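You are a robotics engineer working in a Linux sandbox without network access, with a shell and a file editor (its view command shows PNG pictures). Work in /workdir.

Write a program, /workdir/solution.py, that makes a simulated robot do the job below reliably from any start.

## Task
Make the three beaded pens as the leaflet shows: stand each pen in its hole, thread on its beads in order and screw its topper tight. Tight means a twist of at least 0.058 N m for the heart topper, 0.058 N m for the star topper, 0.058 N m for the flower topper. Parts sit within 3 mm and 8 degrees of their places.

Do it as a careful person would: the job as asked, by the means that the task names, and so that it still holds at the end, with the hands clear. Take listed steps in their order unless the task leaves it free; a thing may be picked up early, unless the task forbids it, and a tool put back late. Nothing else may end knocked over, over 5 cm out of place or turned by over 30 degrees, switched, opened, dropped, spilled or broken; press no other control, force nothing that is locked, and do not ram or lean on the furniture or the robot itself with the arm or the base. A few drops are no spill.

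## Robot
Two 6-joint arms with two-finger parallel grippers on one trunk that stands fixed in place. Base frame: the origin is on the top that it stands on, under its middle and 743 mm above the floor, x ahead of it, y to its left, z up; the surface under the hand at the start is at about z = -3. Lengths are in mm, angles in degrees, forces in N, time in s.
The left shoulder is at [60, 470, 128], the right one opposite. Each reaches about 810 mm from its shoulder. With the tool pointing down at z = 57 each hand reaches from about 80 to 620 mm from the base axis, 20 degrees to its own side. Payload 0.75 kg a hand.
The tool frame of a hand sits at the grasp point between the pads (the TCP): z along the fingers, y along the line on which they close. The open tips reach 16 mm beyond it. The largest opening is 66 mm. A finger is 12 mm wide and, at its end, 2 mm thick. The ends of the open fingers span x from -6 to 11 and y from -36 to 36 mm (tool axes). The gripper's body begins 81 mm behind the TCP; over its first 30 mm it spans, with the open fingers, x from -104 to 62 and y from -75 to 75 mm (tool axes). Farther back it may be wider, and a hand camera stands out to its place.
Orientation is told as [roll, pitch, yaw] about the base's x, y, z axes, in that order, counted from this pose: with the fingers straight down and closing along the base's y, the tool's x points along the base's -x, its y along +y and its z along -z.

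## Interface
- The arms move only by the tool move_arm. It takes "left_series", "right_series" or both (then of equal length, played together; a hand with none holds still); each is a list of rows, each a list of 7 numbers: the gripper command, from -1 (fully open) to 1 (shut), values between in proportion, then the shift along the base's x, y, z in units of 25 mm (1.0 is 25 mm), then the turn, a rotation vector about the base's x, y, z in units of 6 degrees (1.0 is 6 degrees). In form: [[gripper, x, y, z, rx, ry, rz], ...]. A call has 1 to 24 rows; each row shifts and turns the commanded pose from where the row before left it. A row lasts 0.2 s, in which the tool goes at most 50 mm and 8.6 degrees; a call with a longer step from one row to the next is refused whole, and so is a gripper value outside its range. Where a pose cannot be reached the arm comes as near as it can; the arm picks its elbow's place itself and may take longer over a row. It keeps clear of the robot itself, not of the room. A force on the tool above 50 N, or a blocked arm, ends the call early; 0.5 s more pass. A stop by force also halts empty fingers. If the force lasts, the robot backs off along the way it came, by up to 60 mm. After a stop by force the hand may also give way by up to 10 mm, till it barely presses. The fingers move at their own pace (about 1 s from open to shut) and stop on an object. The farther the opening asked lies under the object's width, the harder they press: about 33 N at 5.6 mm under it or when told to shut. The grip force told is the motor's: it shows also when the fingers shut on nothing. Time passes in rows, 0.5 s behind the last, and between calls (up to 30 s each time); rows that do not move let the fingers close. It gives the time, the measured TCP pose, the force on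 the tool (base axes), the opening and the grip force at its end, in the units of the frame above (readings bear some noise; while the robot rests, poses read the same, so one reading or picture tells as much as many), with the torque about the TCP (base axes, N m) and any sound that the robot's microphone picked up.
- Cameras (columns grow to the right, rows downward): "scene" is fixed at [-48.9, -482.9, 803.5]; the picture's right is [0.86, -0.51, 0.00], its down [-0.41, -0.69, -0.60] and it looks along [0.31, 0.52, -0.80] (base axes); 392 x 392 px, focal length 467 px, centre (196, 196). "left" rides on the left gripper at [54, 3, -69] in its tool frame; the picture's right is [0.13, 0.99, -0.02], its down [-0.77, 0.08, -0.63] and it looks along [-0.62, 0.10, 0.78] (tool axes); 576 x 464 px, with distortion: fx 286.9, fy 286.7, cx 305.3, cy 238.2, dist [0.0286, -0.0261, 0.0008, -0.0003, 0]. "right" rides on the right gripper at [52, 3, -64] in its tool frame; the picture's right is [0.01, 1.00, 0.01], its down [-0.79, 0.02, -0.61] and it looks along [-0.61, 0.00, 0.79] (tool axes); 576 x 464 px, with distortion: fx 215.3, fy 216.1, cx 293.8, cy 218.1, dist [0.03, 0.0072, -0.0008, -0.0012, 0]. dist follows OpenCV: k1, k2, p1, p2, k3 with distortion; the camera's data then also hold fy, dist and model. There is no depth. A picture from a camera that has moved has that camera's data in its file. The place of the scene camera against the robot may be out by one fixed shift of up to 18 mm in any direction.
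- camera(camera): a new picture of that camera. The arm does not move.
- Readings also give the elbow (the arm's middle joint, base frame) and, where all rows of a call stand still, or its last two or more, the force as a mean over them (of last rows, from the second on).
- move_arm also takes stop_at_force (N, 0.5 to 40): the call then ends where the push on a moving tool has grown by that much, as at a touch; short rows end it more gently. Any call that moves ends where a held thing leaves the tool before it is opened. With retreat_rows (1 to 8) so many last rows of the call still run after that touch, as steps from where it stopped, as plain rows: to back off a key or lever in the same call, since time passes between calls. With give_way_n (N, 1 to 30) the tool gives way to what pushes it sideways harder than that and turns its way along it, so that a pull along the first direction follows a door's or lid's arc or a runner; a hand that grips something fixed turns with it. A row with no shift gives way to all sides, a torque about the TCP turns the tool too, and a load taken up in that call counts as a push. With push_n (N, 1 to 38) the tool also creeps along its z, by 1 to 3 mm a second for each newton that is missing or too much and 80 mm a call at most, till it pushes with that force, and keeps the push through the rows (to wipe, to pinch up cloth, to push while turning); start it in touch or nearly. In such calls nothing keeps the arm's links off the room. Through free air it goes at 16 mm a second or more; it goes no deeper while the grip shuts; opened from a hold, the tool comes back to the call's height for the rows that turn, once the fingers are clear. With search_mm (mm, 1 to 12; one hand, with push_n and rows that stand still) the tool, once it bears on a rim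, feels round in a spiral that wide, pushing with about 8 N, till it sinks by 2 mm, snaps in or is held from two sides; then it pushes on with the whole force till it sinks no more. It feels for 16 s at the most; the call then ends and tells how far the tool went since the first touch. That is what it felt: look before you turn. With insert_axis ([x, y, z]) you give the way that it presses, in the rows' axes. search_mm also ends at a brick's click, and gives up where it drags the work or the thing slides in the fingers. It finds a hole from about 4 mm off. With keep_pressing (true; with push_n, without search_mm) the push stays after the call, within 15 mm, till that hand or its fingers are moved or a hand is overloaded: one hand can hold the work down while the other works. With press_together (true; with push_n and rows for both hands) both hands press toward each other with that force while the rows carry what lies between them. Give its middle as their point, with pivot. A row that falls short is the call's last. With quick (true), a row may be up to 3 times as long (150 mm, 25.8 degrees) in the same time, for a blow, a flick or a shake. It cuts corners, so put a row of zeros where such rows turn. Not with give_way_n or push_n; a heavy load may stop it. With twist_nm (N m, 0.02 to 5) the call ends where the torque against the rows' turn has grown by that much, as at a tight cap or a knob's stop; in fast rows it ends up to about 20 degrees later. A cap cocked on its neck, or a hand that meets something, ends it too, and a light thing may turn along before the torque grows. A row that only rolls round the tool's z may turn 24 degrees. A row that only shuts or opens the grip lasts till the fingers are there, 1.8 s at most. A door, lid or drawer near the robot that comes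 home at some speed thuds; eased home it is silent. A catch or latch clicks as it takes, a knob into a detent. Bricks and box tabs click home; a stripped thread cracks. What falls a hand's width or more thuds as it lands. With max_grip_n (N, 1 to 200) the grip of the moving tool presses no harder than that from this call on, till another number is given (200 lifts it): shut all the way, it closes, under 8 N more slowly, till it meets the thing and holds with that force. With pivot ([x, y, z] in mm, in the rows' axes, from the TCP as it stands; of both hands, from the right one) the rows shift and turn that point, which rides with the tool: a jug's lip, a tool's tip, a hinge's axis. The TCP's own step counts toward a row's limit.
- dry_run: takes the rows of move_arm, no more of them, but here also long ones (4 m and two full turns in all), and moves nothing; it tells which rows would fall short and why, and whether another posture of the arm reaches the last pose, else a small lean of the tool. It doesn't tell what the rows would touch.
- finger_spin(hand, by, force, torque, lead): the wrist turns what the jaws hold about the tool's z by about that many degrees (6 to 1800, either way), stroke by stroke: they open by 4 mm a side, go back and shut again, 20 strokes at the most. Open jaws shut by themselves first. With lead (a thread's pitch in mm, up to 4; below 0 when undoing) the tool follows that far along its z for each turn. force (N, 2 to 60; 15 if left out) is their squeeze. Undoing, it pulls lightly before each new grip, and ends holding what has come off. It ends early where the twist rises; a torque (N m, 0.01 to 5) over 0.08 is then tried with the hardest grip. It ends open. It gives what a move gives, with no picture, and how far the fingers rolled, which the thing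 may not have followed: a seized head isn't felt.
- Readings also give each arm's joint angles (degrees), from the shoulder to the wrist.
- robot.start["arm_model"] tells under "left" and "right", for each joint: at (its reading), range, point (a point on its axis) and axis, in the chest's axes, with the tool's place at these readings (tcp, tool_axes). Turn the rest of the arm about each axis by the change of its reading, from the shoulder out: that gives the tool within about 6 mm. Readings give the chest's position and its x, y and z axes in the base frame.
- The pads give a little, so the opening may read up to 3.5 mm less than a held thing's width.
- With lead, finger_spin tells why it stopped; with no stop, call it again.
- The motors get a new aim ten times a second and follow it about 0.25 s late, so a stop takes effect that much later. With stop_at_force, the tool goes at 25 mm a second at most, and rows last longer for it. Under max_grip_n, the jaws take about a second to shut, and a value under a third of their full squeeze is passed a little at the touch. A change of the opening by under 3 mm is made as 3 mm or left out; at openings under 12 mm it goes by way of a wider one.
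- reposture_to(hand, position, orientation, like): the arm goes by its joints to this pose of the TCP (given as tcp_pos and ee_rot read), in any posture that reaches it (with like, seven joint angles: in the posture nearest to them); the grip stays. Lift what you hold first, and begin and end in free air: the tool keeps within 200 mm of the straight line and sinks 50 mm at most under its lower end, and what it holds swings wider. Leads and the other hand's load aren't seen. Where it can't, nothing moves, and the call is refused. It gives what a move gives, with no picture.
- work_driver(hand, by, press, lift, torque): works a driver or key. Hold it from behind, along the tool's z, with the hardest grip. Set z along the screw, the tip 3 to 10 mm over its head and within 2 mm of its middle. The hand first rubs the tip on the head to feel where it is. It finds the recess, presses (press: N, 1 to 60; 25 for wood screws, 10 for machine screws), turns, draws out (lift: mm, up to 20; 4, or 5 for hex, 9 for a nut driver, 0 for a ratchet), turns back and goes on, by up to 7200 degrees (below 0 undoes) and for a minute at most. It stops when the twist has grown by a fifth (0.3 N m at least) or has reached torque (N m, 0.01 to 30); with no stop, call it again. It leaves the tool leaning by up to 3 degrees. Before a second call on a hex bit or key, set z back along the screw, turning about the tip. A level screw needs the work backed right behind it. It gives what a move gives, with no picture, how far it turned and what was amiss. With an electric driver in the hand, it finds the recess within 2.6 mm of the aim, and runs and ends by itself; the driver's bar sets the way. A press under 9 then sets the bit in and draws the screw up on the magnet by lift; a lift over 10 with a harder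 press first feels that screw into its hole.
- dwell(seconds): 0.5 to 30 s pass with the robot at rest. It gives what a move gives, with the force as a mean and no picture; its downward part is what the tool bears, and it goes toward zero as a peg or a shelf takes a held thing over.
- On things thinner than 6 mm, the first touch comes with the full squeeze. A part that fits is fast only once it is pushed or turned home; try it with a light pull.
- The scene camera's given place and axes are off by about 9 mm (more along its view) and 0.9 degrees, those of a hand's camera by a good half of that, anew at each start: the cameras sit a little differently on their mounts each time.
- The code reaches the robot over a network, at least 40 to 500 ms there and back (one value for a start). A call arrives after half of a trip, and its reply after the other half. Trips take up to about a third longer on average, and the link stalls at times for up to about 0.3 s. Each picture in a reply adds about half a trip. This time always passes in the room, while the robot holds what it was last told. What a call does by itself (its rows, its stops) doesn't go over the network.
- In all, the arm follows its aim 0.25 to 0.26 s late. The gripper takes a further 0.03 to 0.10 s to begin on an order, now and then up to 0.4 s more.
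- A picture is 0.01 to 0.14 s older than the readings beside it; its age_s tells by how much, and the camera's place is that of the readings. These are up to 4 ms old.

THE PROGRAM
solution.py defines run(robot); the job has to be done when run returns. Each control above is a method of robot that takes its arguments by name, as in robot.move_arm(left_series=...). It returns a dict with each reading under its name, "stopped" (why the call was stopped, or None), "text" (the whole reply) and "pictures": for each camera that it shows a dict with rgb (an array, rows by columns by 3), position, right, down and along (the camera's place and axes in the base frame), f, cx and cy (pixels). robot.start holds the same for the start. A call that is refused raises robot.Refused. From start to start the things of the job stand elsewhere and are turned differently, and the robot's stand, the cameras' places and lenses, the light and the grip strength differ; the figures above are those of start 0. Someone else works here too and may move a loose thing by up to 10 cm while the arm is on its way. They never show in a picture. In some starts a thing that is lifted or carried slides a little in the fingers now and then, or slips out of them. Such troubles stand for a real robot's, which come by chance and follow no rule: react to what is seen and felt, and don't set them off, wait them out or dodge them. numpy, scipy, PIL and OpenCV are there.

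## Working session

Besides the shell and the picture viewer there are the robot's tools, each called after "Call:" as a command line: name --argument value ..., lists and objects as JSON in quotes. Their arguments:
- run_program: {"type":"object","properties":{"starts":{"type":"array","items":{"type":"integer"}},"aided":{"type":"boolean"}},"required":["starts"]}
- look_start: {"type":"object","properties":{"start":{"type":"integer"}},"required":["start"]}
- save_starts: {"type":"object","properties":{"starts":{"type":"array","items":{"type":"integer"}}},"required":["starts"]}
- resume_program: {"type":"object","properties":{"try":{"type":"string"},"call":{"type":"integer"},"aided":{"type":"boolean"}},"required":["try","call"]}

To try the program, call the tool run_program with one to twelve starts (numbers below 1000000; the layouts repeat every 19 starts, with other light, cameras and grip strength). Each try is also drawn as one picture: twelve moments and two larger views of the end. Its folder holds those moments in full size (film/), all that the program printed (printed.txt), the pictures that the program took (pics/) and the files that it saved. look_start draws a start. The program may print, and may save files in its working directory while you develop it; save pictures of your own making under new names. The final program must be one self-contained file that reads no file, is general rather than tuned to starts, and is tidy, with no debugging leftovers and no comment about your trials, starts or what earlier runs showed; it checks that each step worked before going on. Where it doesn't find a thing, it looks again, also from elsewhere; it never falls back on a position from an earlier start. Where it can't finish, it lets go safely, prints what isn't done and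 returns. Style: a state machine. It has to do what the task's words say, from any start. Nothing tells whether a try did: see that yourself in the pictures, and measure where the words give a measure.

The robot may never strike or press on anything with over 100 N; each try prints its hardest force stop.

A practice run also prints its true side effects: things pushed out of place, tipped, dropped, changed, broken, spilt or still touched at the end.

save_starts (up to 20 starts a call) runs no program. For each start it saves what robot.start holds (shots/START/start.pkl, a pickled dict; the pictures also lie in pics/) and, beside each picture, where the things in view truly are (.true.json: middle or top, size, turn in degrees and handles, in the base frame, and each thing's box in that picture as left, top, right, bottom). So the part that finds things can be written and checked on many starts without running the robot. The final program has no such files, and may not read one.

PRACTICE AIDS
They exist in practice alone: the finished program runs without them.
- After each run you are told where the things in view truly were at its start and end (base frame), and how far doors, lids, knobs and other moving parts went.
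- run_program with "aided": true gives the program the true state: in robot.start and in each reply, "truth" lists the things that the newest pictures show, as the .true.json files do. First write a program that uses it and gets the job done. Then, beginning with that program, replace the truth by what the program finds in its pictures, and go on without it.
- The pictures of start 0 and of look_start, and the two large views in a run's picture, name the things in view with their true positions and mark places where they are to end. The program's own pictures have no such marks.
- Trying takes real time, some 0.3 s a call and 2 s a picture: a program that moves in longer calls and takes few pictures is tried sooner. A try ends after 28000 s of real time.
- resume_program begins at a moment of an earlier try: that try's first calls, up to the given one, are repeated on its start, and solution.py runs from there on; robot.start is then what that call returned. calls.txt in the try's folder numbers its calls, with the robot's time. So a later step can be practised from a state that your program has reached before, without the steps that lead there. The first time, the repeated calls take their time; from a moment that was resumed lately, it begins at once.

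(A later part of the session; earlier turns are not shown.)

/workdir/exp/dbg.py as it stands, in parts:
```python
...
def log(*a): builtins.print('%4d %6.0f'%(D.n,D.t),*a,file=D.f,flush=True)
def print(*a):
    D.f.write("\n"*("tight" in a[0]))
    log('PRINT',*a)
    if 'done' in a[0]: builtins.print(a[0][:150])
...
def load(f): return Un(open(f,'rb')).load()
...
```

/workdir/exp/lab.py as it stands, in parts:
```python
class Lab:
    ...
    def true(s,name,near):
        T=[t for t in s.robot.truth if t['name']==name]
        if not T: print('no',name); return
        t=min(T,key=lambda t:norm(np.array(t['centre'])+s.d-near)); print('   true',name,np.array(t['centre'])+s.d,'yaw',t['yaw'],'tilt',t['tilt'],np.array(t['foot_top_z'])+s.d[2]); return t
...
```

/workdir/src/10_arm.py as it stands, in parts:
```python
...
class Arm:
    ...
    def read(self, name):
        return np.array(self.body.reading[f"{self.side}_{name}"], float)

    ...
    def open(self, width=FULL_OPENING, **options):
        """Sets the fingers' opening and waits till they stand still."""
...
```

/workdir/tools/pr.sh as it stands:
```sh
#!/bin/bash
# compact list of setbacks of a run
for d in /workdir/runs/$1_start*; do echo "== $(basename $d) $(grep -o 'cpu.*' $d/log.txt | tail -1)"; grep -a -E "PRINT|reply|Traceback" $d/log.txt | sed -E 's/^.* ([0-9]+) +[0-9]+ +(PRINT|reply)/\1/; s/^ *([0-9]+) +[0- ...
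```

Call:
run_program --starts '[112,120,121,122,123,124,125,126,127,128]' --aided true

```text
start 112: the program ran to its end; ended at 1982 s after 1018 calls; force stops 0; side effects: none; picture: runs/051_start112/film.png
truly, at the start (base frame, mm): pink pen middle [272.0, 167.0, 19.0], turned -93.0 degrees; white bead middle [163.0, -322.0, 13.0], turned -113.0 degrees; red bead middle [376.0, -311.0, 13.0], turned 85.0 degrees; pink bead middle [226.0, -366.0, 1.0], turned 165.0 degrees; teal pen middle [275.0, 222.0, 19.0], turned -93.0 degrees; blue bead middle [180.0, -60.0, 13.0], turned 25.0 degrees; white bead middle [346.0, -148.0, 13.0], turned 168.0 degrees; teal bead middle [255.0, -309.0, 13.0], turned -115.0 degrees; purple pen middle [269.0, 112.0, 19.0], turned -93.0 degrees; yellow bead middle [289.0, -232.0, 13.0], turned 38.0 degrees; purple bead middle [135.0, -71.0, 1.0], turned -36.0 degrees; white bead middle [137.0, -167.0, 1.0], turned 140.0 degrees; heart topper middle [202.0, -142.0, 10.0], turned 53.0 degrees; star topper middle [74.0, 89.0, -2.0], turned -4.0 degrees; flower topper middle [46.0, -253.0, -2.0], turned 20.0 degrees; teal t-shirt middle [396.0, 458.0, 27.0], its own corners (two of the hem, then the upper outer ends) [[316.0, 467.0, -7.0], [392.0, 481.0, -7.0], [407.0, 358.0, -7.0], [340.0, 534.0, -6.0]], the middle of its top edge [485.0, 400.0, -7.0], 17% lying open
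truly, at the end (base frame, mm): pink pen middle [287.0, 20.0, 84.0], turned 79.0 degrees; white bead middle [288.0, -123.0, 142.0], turned -10.0 degrees; red bead middle [286.0, 20.0, 123.0], turned 75.0 degrees; pink bead middle [285.0, 20.0, 142.0], turned 175.0 degrees; teal pen middle [287.0, -53.0, 84.0], turned 110.0 degrees; blue bead middle [287.0, -53.0, 104.0], turned 51.0 degrees; white bead middle [287.0, 20.0, 104.0], turned -14.0 degrees; teal bead middle [288.0, -54.0, 142.0], turned -77.0 degrees; purple pen middle [286.0, -122.0, 84.0], turned 83.0 degrees; yellow bead middle [287.0, -122.0, 104.0], turned -78.0 degrees; purple bead middle [287.0, -123.0, 123.0], turned -173.0 degrees; white bead middle [288.0, -54.0, 123.0], turned 151.0 degrees; heart topper middle [285.0, 20.0, 168.0], turned -93.0 degrees; star topper middle [288.0, -55.0, 170.0], turned -91.0 degrees; flower topper middle [289.0, -123.0, 170.0], turned -91.0 degrees; blue towel middle [339.0, -538.0, 17.0], its own corners [[259.0, -482.0, -5.0], [316.0, -629.0, -5.0], [269.0, -620.0, 30.0], [454.0, -417.0, -5.0]], 25% lying open
all three pens are done

start 120: the program ran to its end; ended at 2066 s after 953 calls; force stops 0; side effects: none; picture: runs/051_start120/film.png
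truly, at the start (base frame, mm): pink pen middle [300.0, 229.0, 18.0], turned -88.0 degrees; white bead middle [184.0, -141.0, 1.0], turned -29.0 degrees; red bead middle [398.0, -255.0, 13.0], turned 42.0 degrees; pink bead middle [318.0, -158.0, 13.0], turned -174.0 degrees; teal pen middle [298.0, 283.0, 18.0], turned -88.0 degrees; blue bead middle [166.0, -210.0, 1.0], turned -15.0 degrees; white bead middle [358.0, -202.0, 13.0], turned -154.0 degrees; teal bead middle [178.0, -78.0, 1.0], turned -21.0 degrees; purple pen middle [302.0, 176.0, 18.0], turned -88.0 degrees; yellow bead middle [462.0, -58.0, 1.0], turned 80.0 degrees; purple bead middle [206.0, -40.0, 1.0], turned 9.0 degrees; white bead middle [204.0, -248.0, 1.0], turned 159.0 degrees; heart topper middle [282.0, -93.0, 10.0], turned -91.0 degrees; star topper middle [169.0, 134.0, -2.0], turned 140.0 degrees; flower topper middle [121.0, 8.0, -2.0], turned -46.0 degrees; pen stand middle [333.0, 22.0, 26.0], turned -88.0 degrees
truly, at the end (base frame, mm): pink pen middle [333.0, 93.0, 82.0], turned 104.0 degrees; white bead middle [333.0, 94.0, 102.0], turned -9.0 degrees; red bead middle [333.0, 95.0, 121.0], turned -156.0 degrees; pink bead middle [333.0, 95.0, 139.0], turned 106.0 degrees; teal pen middle [335.0, 24.0, 82.0], turned 50.0 degrees; blue bead middle [335.0, 25.0, 102.0], turned -55.0 degrees; white bead middle [336.0, 25.0, 121.0], turned -168.0 degrees; teal bead middle [336.0, 25.0, 139.0], turned -78.0 degrees; purple pen middle [335.0, -46.0, 82.0], turned 84.0 degrees; yellow bead middle [335.0, -46.0, 103.0], turned 76.0 degrees; purple bead middle [334.0, -47.0, 121.0], turned 0.0 degrees; white bead middle [333.0, -46.0, 139.0], turned 109.0 degrees; heart topper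 middle [333.0, 96.0, 165.0], turned -89.0 degrees; star topper middle [336.0, 26.0, 166.0], turned 93.0 degrees; flower topper middle [332.0, -46.0, 166.0], turned -89.0 degrees; blue towel middle [426.0, -463.0, 17.0], its own corners [[341.0, -414.0, -5.0], [411.0, -556.0, -5.0], [363.0, -551.0, 30.0], [530.0, -333.0, -5.0]], 25% lying open
all three pens are done

start 121: the program ran to its end; ended at 1971 s after 1004 calls; force stops 0; side effects: none; picture: runs/051_start121/film.png
truly, at the start (base frame, mm): pink pen middle [237.0, 187.0, 25.0], turned -85.0 degrees; white bead middle [229.0, -146.0, 20.0], turned 63.0 degrees; red bead middle [421.0, -311.0, 8.0], turned -8.0 degrees; pink bead middle [114.0, -144.0, 8.0], turned -68.0 degrees; teal pen middle [233.0, 240.0, 25.0], turned -85.0 degrees; blue bead middle [174.0, -253.0, 8.0], turned -159.0 degrees; white bead middle [433.0, -131.0, 9.0], turned -152.0 degrees; teal bead middle [299.0, -350.0, 8.0], turned -19.0 degrees; purple pen middle [242.0, 133.0, 25.0], turned -85.0 degrees; yellow bead middle [382.0, -178.0, 20.0], turned -97.0 degrees; purple bead middle [280.0, -309.0, 20.0], turned -100.0 degrees; white bead middle [141.0, -190.0, 8.0], turned 89.0 degrees; heart topper middle [165.0, -68.0, 12.0], turned -106.0 degrees; star topper middle [212.0, 35.0, 17.0], turned 177.0 degrees; flower topper middle [199.0, -34.0, 30.0], turned 14.0 degrees; pen stand middle [281.0, -18.0, 33.0], turned -85.0 degrees
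truly, at the end (base frame, mm): pink pen middle [275.0, 51.0, 89.0], turned 14.0 degrees; white bead middle [275.0, 52.0, 109.0], turned -17.0 degrees; red bead middle [275.0, 52.0, 127.0], turned -133.0 degrees; pink bead middle [275.0, 54.0, 145.0], turned -124.0 degrees; teal pen middle [279.0, -20.0, 89.0], turned -29.0 degrees; blue bead middle [279.0, -21.0, 109.0], turned 92.0 degrees; white bead middle [279.0, -21.0, 127.0], turned 102.0 degrees; teal bead middle [278.0, -22.0, 145.0], turned -124.0 degrees; purple pen middle [286.0, -88.0, 89.0], turned 76.0 degrees; yellow bead middle [286.0, -89.0, 109.0], turned -113.0 degrees; purple bead middle [287.0, -89.0, 127.0], turned -125.0 degrees; white bead middle [287.0, -90.0, 145.0], turned 22.0 degrees; heart topper middle [275.0, 54.0, 171.0], turned 95.0 degrees; star topper middle [278.0, -23.0, 172.0], turned 92.0 degrees; flower topper middle [287.0, -90.0, 172.0], turned 97.0 degrees; blue towel middle [399.0, -497.0, 24.0], its own corners [[312.0, -452.0, 2.0], [389.0, -590.0, 2.0], [341.0, -588.0, 37.0], [496.0, -362.0, 2.0]], 25% lying open
all three pens are done

start 122: the program ran to its end; ended at 2189 s after 1088 calls; force stops 0; side effects: none; picture: runs/051_start122/film.png
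truly, at the start (base frame, mm): pink pen middle [295.0, 208.0, 22.0], turned -90.0 degrees; white bead middle [145.0, -68.0, 4.0], turned -57.0 degrees; red bead middle [464.0, -308.0, 4.0], turned -138.0 degrees; pink bead middle [188.0, -211.0, 4.0], turned 1.0 degrees; teal pen middle [295.0, 265.0, 22.0], turned -90.0 degrees; blue bead middle [218.0, -257.0, 17.0], turned 28.0 degrees; white bead middle [460.0, -5.0, 4.0], turned 156.0 degrees; teal bead middle [327.0, -272.0, 17.0], turned 137.0 degrees; purple pen middle [296.0, 150.0, 22.0], turned -90.0 degrees; yellow bead middle [415.0, -196.0, 17.0], turned -89.0 degrees; purple bead middle [194.0, -127.0, 4.0], turned 0.0 degrees; white bead middle [188.0, -46.0, 4.0], turned -110.0 degrees; heart topper middle [265.0, -220.0, 14.0], turned -169.0 degrees; star topper middle [110.0, 59.0, 1.0], turned 28.0 degrees; flower topper middle [252.0, -123.0, 14.0], turned 139.0 degrees; pen stand middle [326.0, -15.0, 30.0], turned -90.0 degrees
truly, at the end (base frame, mm): pink pen middle [322.0, 60.0, 91.0], turned 56.0 degrees; white bead middle [323.0, -89.0, 151.0], turned -53.0 degrees; red bead middle [324.0, 61.0, 131.0], turned 56.0 degrees; pink bead middle [325.0, 61.0, 151.0], turned 173.0 degrees; teal pen middle [320.0, -15.0, 91.0], turned 139.0 degrees; blue bead middle [320.0, -16.0, 112.0], turned -97.0 degrees; white bead middle [324.0, 61.0, 112.0], turned 30.0 degrees; teal bead middle [319.0, -17.0, 151.0], turned 11.0 degrees; purple pen middle [322.0, -88.0, 91.0], turned -110.0 degrees; yellow bead middle [322.0, -89.0, 112.0], turned -12.0 degrees; purple bead middle [323.0, -89.0, 132.0], turned 81.0 degrees; white bead middle [320.0, -17.0, 132.0], turned 158.0 degrees; heart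 topper middle [325.0, 62.0, 179.0], turned -92.0 degrees; star topper middle [319.0, -18.0, 180.0], turned 92.0 degrees; flower topper middle [324.0, -89.0, 180.0], turned 91.0 degrees; blue towel middle [410.0, -501.0, 19.0], its own corners [[326.0, -450.0, -3.0], [393.0, -594.0, -3.0], [346.0, -588.0, 32.0], [516.0, -373.0, -3.0]], 25% lying open
all three pens are done

start 123: the program ran to its end; ended at 2534 s after 1082 calls; force stops 0; side effects: none; picture: runs/051_start123/film.png
truly, at the start (base frame, mm): pink pen middle [284.0, 238.0, 18.0], turned -89.0 degrees; white bead middle [152.0, -26.0, 1.0], turned -115.0 degrees; red bead middle [429.0, -258.0, 13.0], turned -42.0 degrees; pink bead middle [326.0, -279.0, 1.0], turned -129.0 degrees; teal pen middle [283.0, 292.0, 18.0], turned -89.0 degrees; blue bead middle [287.0, -191.0, 13.0], turned 129.0 degrees; white bead middle [427.0, -109.0, 13.0], turned 137.0 degrees; teal bead middle [190.0, -212.0, 1.0], turned -12.0 degrees; purple pen middle [286.0, 184.0, 18.0], turned -89.0 degrees; yellow bead middle [422.0, 116.0, 13.0], turned -14.0 degrees; purple bead middle [242.0, -32.0, 14.0], turned -96.0 degrees; white bead middle [164.0, -107.0, 1.0], turned 83.0 degrees; heart topper middle [234.0, -77.0, 10.0], turned -77.0 degrees; star topper middle [140.0, 95.0, -2.0], turned 19.0 degrees; flower topper middle [106.0, 8.0, -2.0], turned -15.0 degrees; pen stand middle [317.0, 29.0, 25.0], turned -89.0 degrees
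truly, at the end (base frame, mm): pink pen middle [300.0, 88.0, 82.0], turned 69.0 degrees; white bead middle [300.0, 89.0, 103.0], turned -121.0 degrees; red bead middle [301.0, 89.0, 121.0], turned 170.0 degrees; pink bead middle [301.0, 89.0, 139.0], turned 179.0 degrees; teal pen middle [301.0, 20.0, 82.0], turned 158.0 degrees; blue bead middle [302.0, 20.0, 103.0], turned -44.0 degrees; white bead middle [301.0, 21.0, 121.0], turned 9.0 degrees; teal bead middle [301.0, 21.0, 139.0], turned -104.0 degrees; purple pen middle [304.0, -50.0, 82.0], turned 53.0 degrees; yellow bead middle [305.0, -49.0, 103.0], turned 173.0 degrees; purple bead middle [305.0, -48.0, 121.0], turned 107.0 degrees; white bead middle [305.0, -47.0, 139.0], turned -110.0 degrees; heart topper middle [302.0, 90.0, 166.0], turned 90.0 degrees; star topper middle [301.0, 22.0, 167.0], turned -88.0 degrees; flower topper middle [305.0, -47.0, 167.0], turned -85.0 degrees; blue towel middle [409.0, -456.0, 17.0], its own corners [[325.0, -406.0, -5.0], [394.0, -549.0, -5.0], [346.0, -544.0, 30.0], [513.0, -326.0, -5.0]], 25% lying open
all three pens are done

start 124: the program ran to its end; ended at 2326 s after 1004 calls; force stops 0; side effects: none; picture: runs/051_start124/film.png
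truly, at the start (base frame, mm): pink pen middle [329.0, 246.0, 22.0], turned -92.0 degrees; white bead middle [240.0, -238.0, 17.0], turned 31.0 degrees; pink bead middle [219.0, 3.0, 4.0], turned -84.0 degrees; teal pen middle [331.0, 300.0, 22.0], turned -92.0 degrees; blue bead middle [202.0, -101.0, 4.0], turned -137.0 degrees; white bead middle [441.0, 82.0, 17.0], turned -117.0 degrees; teal bead middle [347.0, -206.0, 17.0], turned -178.0 degrees; purple pen middle [328.0, 192.0, 22.0], turned -92.0 degrees; yellow bead middle [451.0, -89.0, 17.0], turned -116.0 degrees; purple bead middle [203.0, -162.0, 4.0], turned 164.0 degrees; white bead middle [321.0, -149.0, 17.0], turned -97.0 degrees; heart topper middle [342.0, -108.0, 14.0], turned -124.0 degrees; star topper middle [167.0, 133.0, 1.0], turned 78.0 degrees; flower topper middle [130.0, 40.0, 1.0], turned 62.0 degrees; pen stand middle [351.0, 34.0, 29.0], turned -92.0 degrees; pen kit board middle [351.0, 34.0, 8.0], turned -92.0 degrees
truly, at the end (base frame, mm): pink pen middle [353.0, 107.0, 86.0], turned 46.0 degrees; white bead middle [350.0, -31.0, 144.0], turned -119.0 degrees; red bead middle [352.0, 108.0, 125.0], turned -23.0 degrees; pink bead middle [352.0, 108.0, 144.0], turned -177.0 degrees; teal pen middle [351.0, 35.0, 86.0], turned 135.0 degrees; blue bead middle [351.0, 35.0, 107.0], turned -81.0 degrees; white bead middle [353.0, 107.0, 107.0], turned 142.0 degrees; teal bead middle [349.0, 35.0, 144.0], turned 169.0 degrees; purple pen middle [351.0, -33.0, 86.0], turned 93.0 degrees; yellow bead middle [351.0, -32.0, 107.0], turned 71.0 degrees; purple bead middle [351.0, -32.0, 125.0], turned -2.0 degrees; white bead middle [350.0, 35.0, 125.0], turned -100.0 degrees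; heart topper middle [352.0, 108.0, 170.0], turned -90.0 degrees; star topper middle [348.0, 35.0, 171.0], turned 90.0 degrees; flower topper middle [351.0, -30.0, 171.0], turned -89.0 degrees; blue towel middle [417.0, -455.0, 20.0], its own corners [[335.0, -401.0, -2.0], [397.0, -547.0, -2.0], [349.0, -539.0, 33.0], [528.0, -331.0, -2.0]], 25% lying open
all three pens are done

start 125: the program ran to its end; ended at 2042 s after 1042 calls; force stops 0; side effects: none; picture: runs/051_start125/film.png
truly, at the start (base frame, mm): pink pen middle [317.0, 185.0, 20.0], turned -88.0 degrees; white bead middle [298.0, -200.0, 15.0], turned 3.0 degrees; red bead middle [448.0, -249.0, 15.0], turned -75.0 degrees; pink bead middle [201.0, -193.0, 3.0], turned 106.0 degrees; purple pen middle [318.0, 132.0, 20.0], turned -89.0 degrees; blue bead middle [197.0, -109.0, 3.0], turned 164.0 degrees; white bead middle [474.0, -16.0, 3.0], turned -67.0 degrees; purple bead middle [349.0, -343.0, 3.0], turned -77.0 degrees; teal pen middle [316.0, 237.0, 20.0], turned -89.0 degrees; yellow bead middle [420.0, -42.0, 15.0], turned -172.0 degrees; teal bead middle [225.0, -229.0, 3.0], turned 4.0 degrees; white bead middle [339.0, -260.0, 15.0], turned -141.0 degrees; heart topper middle [268.0, -120.0, 12.0], turned 57.0 degrees; flower topper middle [273.0, -60.0, 12.0], turned -94.0 degrees; pen stand middle [349.0, -16.0, 27.0], turned -89.0 degrees; pen kit board middle [349.0, -16.0, 7.0], turned -89.0 degrees
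truly, at the end (base frame, mm): pink pen middle [349.0, 50.0, 82.0], turned -124.0 degrees; white bead middle [349.0, -21.0, 119.0], turned -2.0 degrees; red bead middle [349.0, 51.0, 119.0], turned 40.0 degrees; pink bead middle [350.0, 52.0, 137.0], turned -126.0 degrees; purple pen middle [349.0, -20.0, 82.0], turned 140.0 degrees; blue bead middle [349.0, -20.0, 102.0], turned 175.0 degrees; white bead middle [349.0, 51.0, 102.0], turned -95.0 degrees; purple bead middle [348.0, -21.0, 137.0], turned -38.0 degrees; teal pen middle [351.0, -84.0, 82.0], turned -112.0 degrees; yellow bead middle [352.0, -83.0, 102.0], turned -78.0 degrees; teal bead middle [351.0, -83.0, 119.0], turned 95.0 degrees; white bead middle [352.0, -82.0, 137.0], turned -32.0 degrees; heart topper middle [350.0, 53.0, 162.0], turned 91.0 degrees; star topper middle [348.0, -22.0, 163.0], turned -89.0 degrees; flower topper middle [352.0, -82.0, 163.0], turned 92.0 degrees; teal t-shirt middle [415.0, 496.0, 30.0], its own corners (two of the hem, then the upper outer ends) [[334.0, 498.0, -4.0], [410.0, 518.0, -4.0], [434.0, 398.0, -5.0], [353.0, 567.0, -3.0]], the middle of its top edge [508.0, 445.0, -4.0], 17% lying open
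all three pens are done

start 126: the program ran to its end; ended at 2439 s after 1009 calls; force stops 0; side effects: none; picture: runs/051_start126/film.png
truly, at the start (base frame, mm): pink pen middle [281.0, 217.0, 19.0], turned -88.0 degrees; white bead middle [238.0, -96.0, 15.0], turned -64.0 degrees; red bead middle [363.0, -290.0, 3.0], turned 26.0 degrees; pink bead middle [166.0, -148.0, 3.0], turned -132.0 degrees; purple pen middle [282.0, 165.0, 19.0], turned -88.0 degrees; blue bead middle [252.0, -159.0, 15.0], turned -96.0 degrees; white bead middle [445.0, -219.0, 3.0], turned 44.0 degrees; purple bead middle [166.0, -255.0, 3.0], turned -81.0 degrees; teal pen middle [279.0, 268.0, 19.0], turned -88.0 degrees; yellow bead middle [407.0, -112.0, 15.0], turned -69.0 degrees; teal bead middle [145.0, -113.0, 3.0], turned -126.0 degrees; white bead middle [266.0, -226.0, 15.0], turned 179.0 degrees; heart topper middle [221.0, -25.0, 12.0], turned -176.0 degrees; star topper middle [158.0, 125.0, 0.0], turned -139.0 degrees; flower topper middle [122.0, -15.0, 0.0], turned 105.0 degrees; pen stand middle [312.0, 18.0, 26.0], turned -88.0 degrees
truly, at the end (base frame, mm): pink pen middle [307.0, 83.0, 81.0], turned 155.0 degrees; white bead middle [307.0, 83.0, 100.0], turned -20.0 degrees; red bead middle [307.0, 83.0, 117.0], turned -71.0 degrees; pink bead middle [308.0, 83.0, 135.0], turned 116.0 degrees; purple pen middle [306.0, 18.0, 81.0], turned 60.0 degrees; blue bead middle [305.0, 19.0, 100.0], turned -159.0 degrees; white bead middle [307.0, -45.0, 135.0], turned 120.0 degrees; purple bead middle [304.0, 19.0, 135.0], turned 116.0 degrees; teal pen middle [308.0, -47.0, 81.0], turned 71.0 degrees; yellow bead middle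 [308.0, -46.0, 100.0], turned -118.0 degrees; teal bead middle [308.0, -46.0, 117.0], turned -162.0 degrees; white bead middle [304.0, 19.0, 117.0], turned 140.0 degrees; heart topper middle [308.0, 82.0, 160.0], turned -90.0 degrees; star topper middle [303.0, 19.0, 161.0], turned -90.0 degrees; flower topper middle [308.0, -45.0, 161.0], turned 94.0 degrees; teal t-shirt middle [378.0, 530.0, 29.0], its own corners (two of the hem, then the upper outer ends) [[297.0, 532.0, -4.0], [372.0, 553.0, -5.0], [397.0, 432.0, -5.0], [315.0, 601.0, -3.0]], the middle of its top edge [471.0, 480.0, -4.0], 17% lying open
all three pens are done

start 127: the program ran to its end; ended at 2334 s after 986 calls; force stops 0; side effects: none; picture: runs/051_start127/film.png
truly, at the start (base frame, mm): pink pen middle [301.0, 97.0, 19.0], turned -89.0 degrees; white bead middle [182.0, -347.0, 4.0], turned -160.0 degrees; red bead middle [457.0, -361.0, 4.0], turned -95.0 degrees; pink bead middle [193.0, -108.0, 4.0], turned 0.0 degrees; purple pen middle [302.0, 47.0, 19.0], turned -89.0 degrees; blue bead middle [185.0, -208.0, 4.0], turned 1.0 degrees; white bead middle [409.0, -44.0, 15.0], turned 66.0 degrees; purple bead middle [156.0, -113.0, 4.0], turned 169.0 degrees; teal pen middle [300.0, 147.0, 19.0], turned -89.0 degrees; yellow bead middle [453.0, -177.0, 4.0], turned 93.0 degrees; teal bead middle [200.0, -274.0, 4.0], turned 7.0 degrees; white bead middle [297.0, -278.0, 15.0], turned 36.0 degrees; heart topper middle [137.0, -149.0, 1.0], turned -2.0 degrees; star topper middle [157.0, 47.0, 1.0], turned 134.0 degrees; flower topper middle [262.0, -115.0, 12.0], turned 170.0 degrees; pen stand middle [331.0, -95.0, 26.0], turned -89.0 degrees
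truly, at the end (base frame, mm): pink pen middle [325.0, -33.0, 79.0], turned 15.0 degrees; white bead middle [330.0, -160.0, 131.0], turned -74.0 degrees; red bead middle [323.0, -32.0, 114.0], turned 70.0 degrees; pink bead middle [323.0, -32.0, 131.0], turned 130.0 degrees; purple pen middle [327.0, -98.0, 79.0], turned -116.0 degrees; blue bead middle [327.0, -99.0, 97.0], turned 100.0 degrees; white bead middle [324.0, -32.0, 97.0], turned -152.0 degrees; purple bead middle [328.0, -100.0, 131.0], turned -87.0 degrees; teal pen middle [328.0, -160.0, 79.0], turned -157.0 degrees; yellow bead middle [328.0, -160.0, 97.0], turned -29.0 degrees; teal bead middle [329.0, -160.0, 114.0], turned -37.0 degrees; white bead middle [327.0, -100.0, 114.0], turned 147.0 degrees; heart topper middle [323.0, -32.0, 155.0], turned -90.0 degrees; star topper middle [328.0, -101.0, 156.0], turned -90.0 degrees; flower topper middle [330.0, -160.0, 156.0], turned -88.0 degrees; teal t-shirt middle [398.0, 417.0, 30.0], its own corners (two of the hem, then the upper outer ends) [[317.0, 419.0, -3.0], [392.0, 439.0, -4.0], [417.0, 319.0, -4.0], [335.0, 488.0, -2.0]], the middle of its top edge [491.0, 366.0, -3.0], 17% lying open
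all three pens are done

start 128: the program ran to its end; ended at 2112 s after 1015 calls; force stops 0; side effects: none; picture: runs/051_start128/film.png
truly, at the start (base frame, mm): pink pen middle [283.0, 235.0, 23.0], turned -94.0 degrees; white bead middle [110.0, -85.0, 7.0], turned -139.0 degrees; red bead middle [401.0, -216.0, 7.0], turned -1.0 degrees; pink bead middle [148.0, -142.0, 7.0], turned 33.0 degrees; teal pen middle [286.0, 286.0, 23.0], turned -94.0 degrees; blue bead middle [195.0, 23.0, 18.0], turned 46.0 degrees; white bead middle [354.0, -185.0, 18.0], turned 60.0 degrees; teal bead middle [281.0, -298.0, 7.0], turned 138.0 degrees; purple pen middle [280.0, 184.0, 23.0], turned -94.0 degrees; yellow bead middle [428.0, 9.0, 7.0], turned -41.0 degrees; purple bead middle [156.0, -193.0, 7.0], turned 29.0 degrees; white bead middle [190.0, -168.0, 18.0], turned -113.0 degrees; heart topper middle [272.0, -180.0, 15.0], turned -82.0 degrees; star topper middle [81.0, 150.0, 4.0], turned -60.0 degrees; flower topper middle [120.0, -30.0, 4.0], turned 117.0 degrees; pen stand middle [296.0, 36.0, 30.0], turned -94.0 degrees
truly, at the end (base frame, mm): pink pen middle [289.0, 93.0, 84.0], turned -42.0 degrees; white bead middle [280.0, -40.0, 137.0], turned -161.0 degrees; red bead middle [290.0, 93.0, 120.0], turned -90.0 degrees; pink bead middle [291.0, 93.0, 138.0], turned -95.0 degrees; teal pen middle [286.0, 29.0, 84.0], turned 101.0 degrees; blue bead middle [287.0, 30.0, 103.0], turned 21.0 degrees; white bead middle [289.0, 93.0, 103.0], turned 68.0 degrees; teal bead middle [287.0, 31.0, 137.0], turned -134.0 degrees; purple pen middle [282.0, -39.0, 84.0], turned 122.0 degrees; yellow bead middle [282.0, -39.0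, 103.0], turned -86.0 degrees; purple bead middle [281.0, -39.0, 120.0], turned 75.0 degrees; white bead middle [287.0, 30.0, 120.0], turned -92.0 degrees; heart topper middle [292.0, 93.0, 162.0], turned 85.0 degrees; star topper middle [287.0, 32.0, 163.0], turned 88.0 degrees; flower topper middle [279.0, -40.0, 163.0], turned -90.0 degrees; blue towel middle [344.0, -456.0, 23.0], its own corners [[265.0, -399.0, 1.0], [321.0, -547.0, 1.0], [274.0, -537.0, 36.0], [460.0, -336.0, 1.0]], 25% lying open
all three pens are done
```

```bash
cd /workdir; tools/pr.sh 051 | grep -v "is tight" | cut -c1-170 | head -70; for k in 123 128; do grep -o "[0-9]* *[0-9]* *STAND.*" runs/051_start$k/log.txt | tr -s ' ' | tr '\n' ';'; echo; done; grep -o "[0-9]* *[0-9]* *STAND.*" runs/050_start117/log.txt | tr -s ' ' | tr '\n' ';'
```

```text
== 051_start112 cpu 94 mem 319
420 locate: white bead has to be looked for anew
1018 all three pens are done
== 051_start120 cpu 85 mem 329
953 all three pens are done
== 051_start121 cpu 95 mem 321
1004 all three pens are done
== 051_start122 cpu 90 mem 319
1088 all three pens are done
== 051_start123 cpu 93 mem 327
889 locate: heart topper has to be looked for anew
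1082 all three pens are done
== 051_start124 cpu 87 mem 329
1004 all three pens are done
== 051_start125 cpu 103 mem 322
1042 all three pens are done
== 051_start126 cpu 85 mem 323
392 locate: red bead has to be looked for anew
1009 all three pens are done
== 051_start127 cpu 99 mem 305
986 all three pens are done
== 051_start128 cpu 90 mem 319
260 take: white bead is no longer where it was
267 locate: white bead has to be looked for anew
1015 all three pens are done
323 747 STAND [-1. -3. 0. 1.];327 761 STAND [-1. -1. 2. 0.];328 763 STAND [ 0. 0. -2. 0.];329 767 STAND [-1. -2. 1. 0.];333 779 STAND [ 1. 3. -1. 0.];334 784 STAND [-1. -2. 0. 0.];719 1645 STAND [-2. 1. 0. -1.];867 1991 STAND [-2. -1. 0. -1.];869 1995 STAND [-3. -2. 0. 0.];101013 2344 STAND [-2. 0. 0. 0.];91019 2359 STAND [-2. -2. 0. 1.];101020 2361 STAND [-2. -1. 0. 1.];141022 2365 STAND [-3. -2. 0. 1.];1025 2374 STAND [ 4. 1. 0. -1.];
827 1699 STAND [-1. -2. 0. 0.];833 1712 STAND [-3. -2. 0. 0.];983 2032 STAND [-2. -2. 0. 0.];984 2034 STAND [-2. -1. 0. 1.];985 2036 STAND [-1. -2. 0. 1.];
678 1304 STAND [-2. 1. 0. -1.];684 1317 STAND [-2. 1. 0. -1.];823 1610 STAND [-2. 0. 0. 0.];1019 2020 STAND [-2. 1. 0. 0.];121022 2026 STAND [-2. -1. 0. 1.];1028 2039 STAND [-3. -1. 0. 1.];131030 2042 STAND [-2. 0. 0. 1.];1033 2049 STAND [2. 0. 0. 0.];
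```

```bash
cd /workdir && ls runs/051_start123/film; python3 -c "
from PIL import Image
im=Image.open('runs/051_start123/film.png'); print(im.size)"; tools/L 051_start123 960 1060 | cut -c1-220 | tail -40
```

```text
00_0s.png
01_56s.png
02_138s.png
03_236s.png
04_370s.png
05_570s.png
06_871s.png
07_1079s.png
08_1331s.png
09_1641s.png
10_2131s.png
11_2534s.png
(1280, 1000)
1022 2365 the heart topper is tight at 0.11 N m
1025 2374 [ 4. 1. 0. -1.]
1030 2394 flower topper
1036 2407 stand 0.67 
1036 2407 purple pen 0.82 [302.2 -50.7 79.7] tilt 2 | err [0. 0.6 0.5] tilt 2
1036 2407 flower topper 0.81 [303.3 -48.4 164.2] tilt 2 | err [ 0. -0.1 -0. ] tilt 2
1036 2407 star topper
1040 2415 stand 0.69 
1040 2415 teal pen 0.67 [298.8 18.4 79.8] tilt 1 | err [-0.4 0.7 0.6] tilt 2
1040 2415 star topper 0.70 [297.3 20.1 164.5] tilt 0 | err [-0.9 -0.6 0.3] tilt 2
1045 2434 [298.1 20.4 164.5] tilt 0 | err [-0.2 -0.3 0.3] tilt 2
1046 2438 [-0.2 0.1 0.6]
1057 2464 stand 0.78 
1057 2464 teal pen 0.81 [298.8 18.2 79.8] tilt 1 | err [-0.4 0.5 0.6] tilt 2
1057 2464 star topper 0.81 [297. 20.1 164.6] tilt 1 | err [-0.3 0.4 0.4] tilt 2
```

View /workdir/runs/051_start123/film.png

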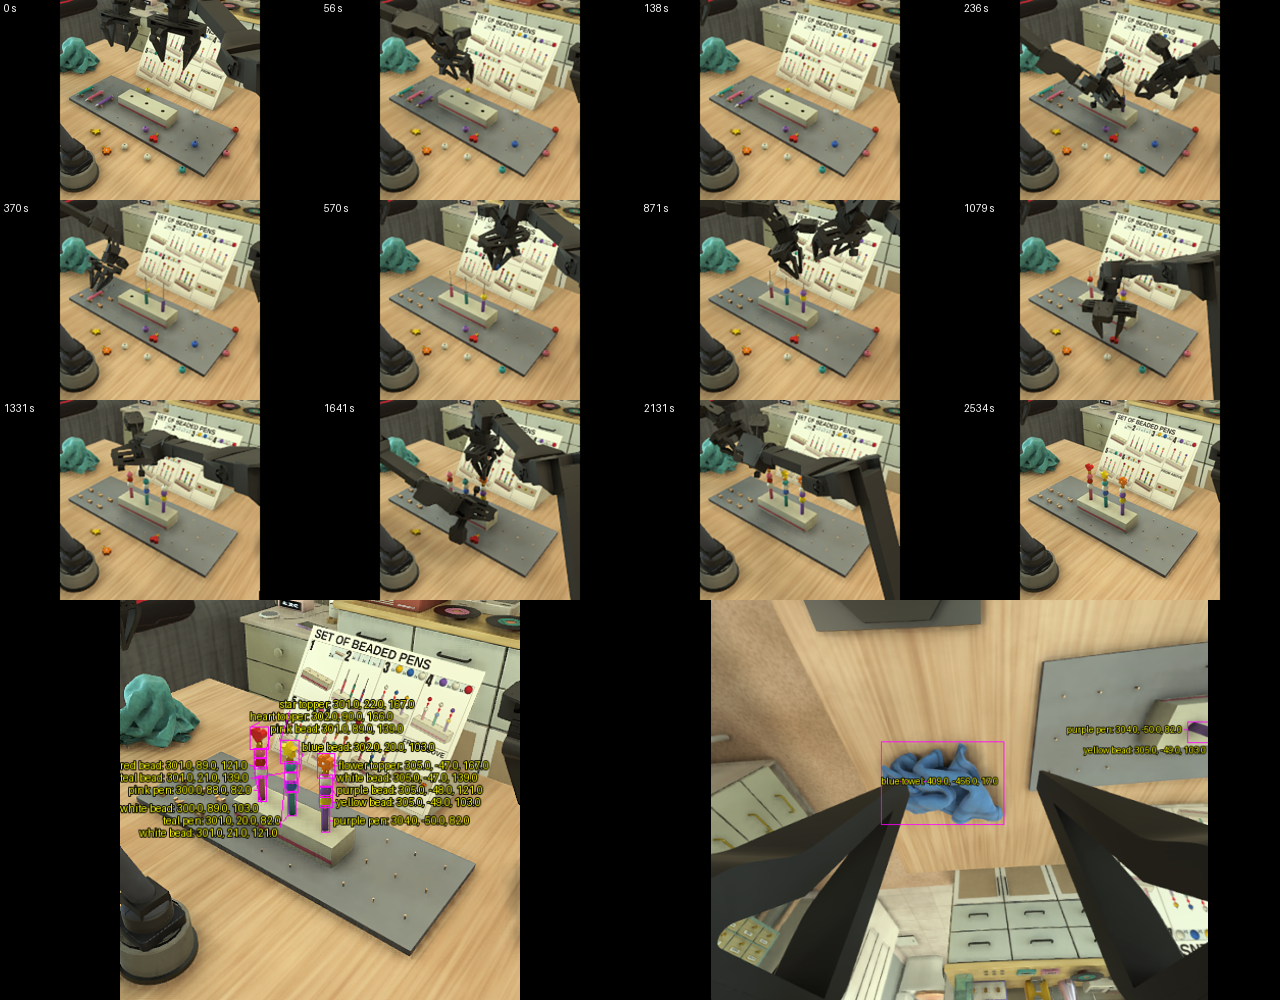

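```bash
cd /workdir && cat > tools/twists.py <<'EOF'
import sys,glob,re
for r in sys.argv[1:]:
  for f in sorted(glob.glob('/workdir/runs/%s_*/log.txt'%r)):
    s=open(f).read()
    s=re.sub(r'[ \d]{4} [ \d]{6}   STAND [^\n]*\n','*',s)
    for l in s.split('\n'):
        if '|' in l and 'err' not in l:
            p=l.split('|'); fr=[int(x) for x in re.findall(r'-?\d+',p[0])][-10:]
            print(f.split('/')[3][-3:],'fr %.1f'%(sum(fr)/len(fr)),len(p)-1,'|'.join(p[-4:]))
EOF
python3 tools/twists.py 050 051; python3 -c "
import json;d=json.load(open('/workdir/shots/0/pics/000_scene.true.json'));print(d[:2] if isinstance(d,list) else d)" | cut -c1-900
```

```text
110 fr 2.2 6  -1 6 1 6 4 | 4 5 9 5 5 | 0 1 2 5 7 | 2 10 18 18
110 fr 2.4 7  3 5 2 6 5 | 7 1 3 5 3 | 2 2 0 7 10 | 3 15 16
110 fr 3.0 6  6 4 3 5 3 | 6 2 6 5 6 | 4 3 1 5 2 | 4 14 14 16
111 fr 3.2 8  3 7 1 3 2 | 0 3 6 1 5 | 8 11 18 9 12 | 11 11 14 13 14
111 fr 2.4 8  6 6 4 6 5 | 4 5 3 1 5 | -1 2 1 5 6 | 8 16 17 13
111 fr 2.8 8  1 6 5 5 8 | 3 6 6 1 9 | 9 11 14 5* 14 | 11
113 fr 3.1 6  2 2 8 3 4 | 4 5 3 5 4 | 6 -1 3 6 5 | 8 13 15 22
113 fr 4.2 6  4 3 2 0 3 | 3 4 3 -1 6 | 0 2 5 -1 3 | 8 14 20 16
113 fr 3.1 6  5 4 3 4 2 | 2 1 5 3 0 | 1 5 2 7 0 | 6 11 15 14 19
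114 fr 1.9 10  5 2 3 2 4 | 2 3 2 6 4 | -1 9 13 10* 18 |* 12
114 fr 0.8 9  3 1 -1 5 2 | 6 4 3 3 8 | 2 4 1 3 6 | 4 9 22 16
114 fr 4.1 10  2 4 6 -2 3 | 2 3 5 1 5 | 4 11 19 12 14 | 11 17 5 13 17
115 fr 2.8 7  6 7 1 2 7 | 2 1 -1 2 4 | 5 1 -1 11 14 | 23 13
115 fr 2.9 7  6 6 6 6 1 | 6 3 5 6 3* | 6 1 6 9 18 | 22
115 fr 3.7 7  3 7 4 0 3 | 1 6 5 4 2 | 4 4 3 13 17 | 23
116 fr 3.4 16  13 13 11 13 9 | 12 10 7 10 10 | 15 10 10 7 7 | 16 18 17
116 fr 3.2 11  12 14 16 10 8 | 14 11 10 6 12 | 12 14 11 8 14 | 13 6 15
116 fr 1.8 7  2 4 5 5 4 | 1 3 6 3 6 | 7 5 7 14 12 | 15
117 fr 2.3 8  7 3 7 6 2 | 1 8 1 9 10 | 9 10 2* 7 15 |* 9 14 15
117 fr 5.2 14  9 19 8 11 12 | 8 17 9 13 8 | 7 12 12 18 10 | 16 17
117 fr 3.5 8  7 2 4 3 2 | 7 5 5 7 14 |* 6 11 12* 5 14 |* 8 13* 20
118 fr 2.8 8  1 5 3 3 3 | 3 0 0 8 12 | 11 12 3* 11* 16 |* 15
118 fr 1.9 7  5 4 7 1 1 | -1 -1 4 3 2 | 2 6 4 6 10 | 16 11 15
118 fr 2.6 7  0 3 5 3 2 | 3 3 2 2 5 | 3 0 2 9 13 | 6 6 14* 15 12
119 fr 4.2 8  11* 7 2 5 1 | 3 12 4 4 5 | 0 14 1 7 7 | 21 19 26
119 fr 3.7 8  2 9 4 4 5 | 4 4 5 6 1 | 4 5 4 6 10 | 11 21 20
119 fr 4.1 8  4 4 6 0 8 | 2 4 1 4 10 | 19 11* 14 7* 19 | 19
112 fr 3.4 8  1 5 1 1 3 | 4 4 7 1 3 | 1 3 4 15 20 | 11 23
112 fr 3.3 8  4 4 7 6 4 | 1 3 9 2 3 | 3 5 10 15 26 | 16
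112 fr 3.3 7  8 6 6 7 6 | 2 2 6 6 8 | 2 3 3 11 14 | 13* 9 20
120 fr 2.0 5  2 3 3 4 6 | 1 4 4 2 4 | 1 0 2 1 11 | 6 11 21 26
120 fr 1.9 6  -3 0 2 2 6 | 6 2 2 -1 4 | -1 1 5 0 -1 | 8 21 16
120 fr 2.7 6  2 2 2 1 6 | 4 2 5 1 3 | 0 3 1 0 4 | 7 19 17 20
121 fr 3.0 5  2 1 3 3 -2 | 0 4 5 0 3 | 1 6 5 4 6 | 4 13 9 18 27
121 fr 1.7 6  3 0 3 3 3 | 7 6 1 4 1 | 5 5 1 4 4 | 7 17 11 17
121 fr 2.4 6  6 1 4* 2 4 | 1 0 5 3 3 | 0 5 5 2 4 | 13 18 15
122 fr 4.0 11  5 3 6 11 8 | 10 8 13 12* 10 | 11* 11 21 16 10 | 18
122 fr 1.2 10  7 7 4 1 2 | 5 3 2 3 3 | 0 4 6 11 15 | 11 17
122 fr 3.7 9  3 5 1 6 2 | 5 1 4 0 4 | 2 3 0 12 9 | 12* 8 19 16
123 fr 2.0 8  1 2 6 4 1 | 7 1 4 10 12 | 7 13 8 13 8 |* 17 21
123 fr 2.2 8  2 1 3 4 11 | 6 5 4 9 10 | 12 10* 7 17* 12 | 14
123 fr 1.9 6  5 4 5 3 4 | 7 5 2 4 4 | 4 7 4 10* 4 | 9* 10* 13 14* 13
124 fr 5.6 7  6 3 2 2 6 | 5 5 2 0 1 | 4 6 5 9 14 | 11 15 20 15 20
124 fr 2.3 7  7 1 8 3 8 | 2 7 6 5 5 | 1 6 6 10 19 | 20
124 fr 2.9 7  4 5 0 1 -2 | 5 3 2 1 6 | 5 6 5 13 15 | 18
125 fr 3.7 7  -3 1 6 1 1 | 3 3 4 2 3 | 7 2 7 4 4 | 3 10 21 29
125 fr 4.0 7  7 3 2 4 3 | 6 10 7 4 6 | 7 5 2 1 3 | 4 4 18 22 20
125 fr 3.3 6  0 0 3 0 2 | 6 4 5 5 1 | 3 3 3 1 5 | 6 5 13 26 20
126 fr 3.3 6  2 5 2 7 6 | 4 3 5 9 5 | 3 6 2 7 6 | 11 17 28
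126 fr 2.5 7  3 6 6 5 7 | 7 8 3 0 2 | 1 4 6 1 9 | 13 20 18
126 fr 2.7 6  3 -2* 1 0 3 | 5 2 -1 4 4 | 2 4 4 5 10 | 12 19 25
127 fr 2.7 5  4 5 4 4 1 | 4 4 9 8 5 | 1 9 3 5 7 | 7 11 16 24
127 fr 1.6 7  6 3 6 1 6 | 4 3 2 3 5 | 8 12 18 5 11 | 9 15 15
127 fr 3.3 8  1 2 3 1 2 | 4 8 15 14 11* | 12 14 11 15 8 | 16 12
128 fr 2.4 6  2 3 4 3 2 | 3 4 2 3 6 | 3 7 7 15 11 | 15
128 fr 1.6 8  3 5 5 4 0 | 3 3 5 14 7 | 12 9 13 8* 5 | 15* 16 19
128 fr 2.1 9  4 5 9 6 6 | 10 12 7 12 9 | 12 10* 4* 11* 13 | 17
{'time_s': 0.0, 'things': [{'name': 'pink pen', 'centre': [311.0, 182.0, 25.0], 'size': [13.0, 13.0, 151.0], 'yaw': -92.0, 'tilt': 90, 'foot_top_z': [18.0, 32.0], 'box': [154, 129, 213, 153]}, {'name': 'white bead', 'centre': [230.0, -261.0, 20.0], 'size': [20.0, 20.0, 19.0], 'yaw': -2.0, 'tilt': 0, 'foot_top_z': [10.0, 29.0], 'box': [263, 309, 276, 322]}, {'name': 'red bead', 'centre': [354.0, -315.0, 20.0], 'size': [20.0, 20.0, 19.0], 'yaw': 25.0, 'tilt': 0, 'foot_top_z': [10.0, 29.0]}, {'name': 'pink bead', 'centre': [169.0, -64.0, 7.0], 'size': [20.0, 20.0, 19.0], 'yaw': -93.0, 'tilt': 66, 'foot_top_z': [-6.0, 20.0], 'box': [178, 246, 189, 257]}, {'name': 'purple pen', 'centre': [309.0, 126.0, 25.0], 'size': [13.0, 13.0, 151.0], 'yaw': -92.0, 'tilt': 90, 'foot_top_z': [18.0, 32.0], 'box': [165, 144, 225, 169]}, {'name': 'blue bead', 'centre': [153.0, -289.0, 7.0], 'size': [20.0, 20.0
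```

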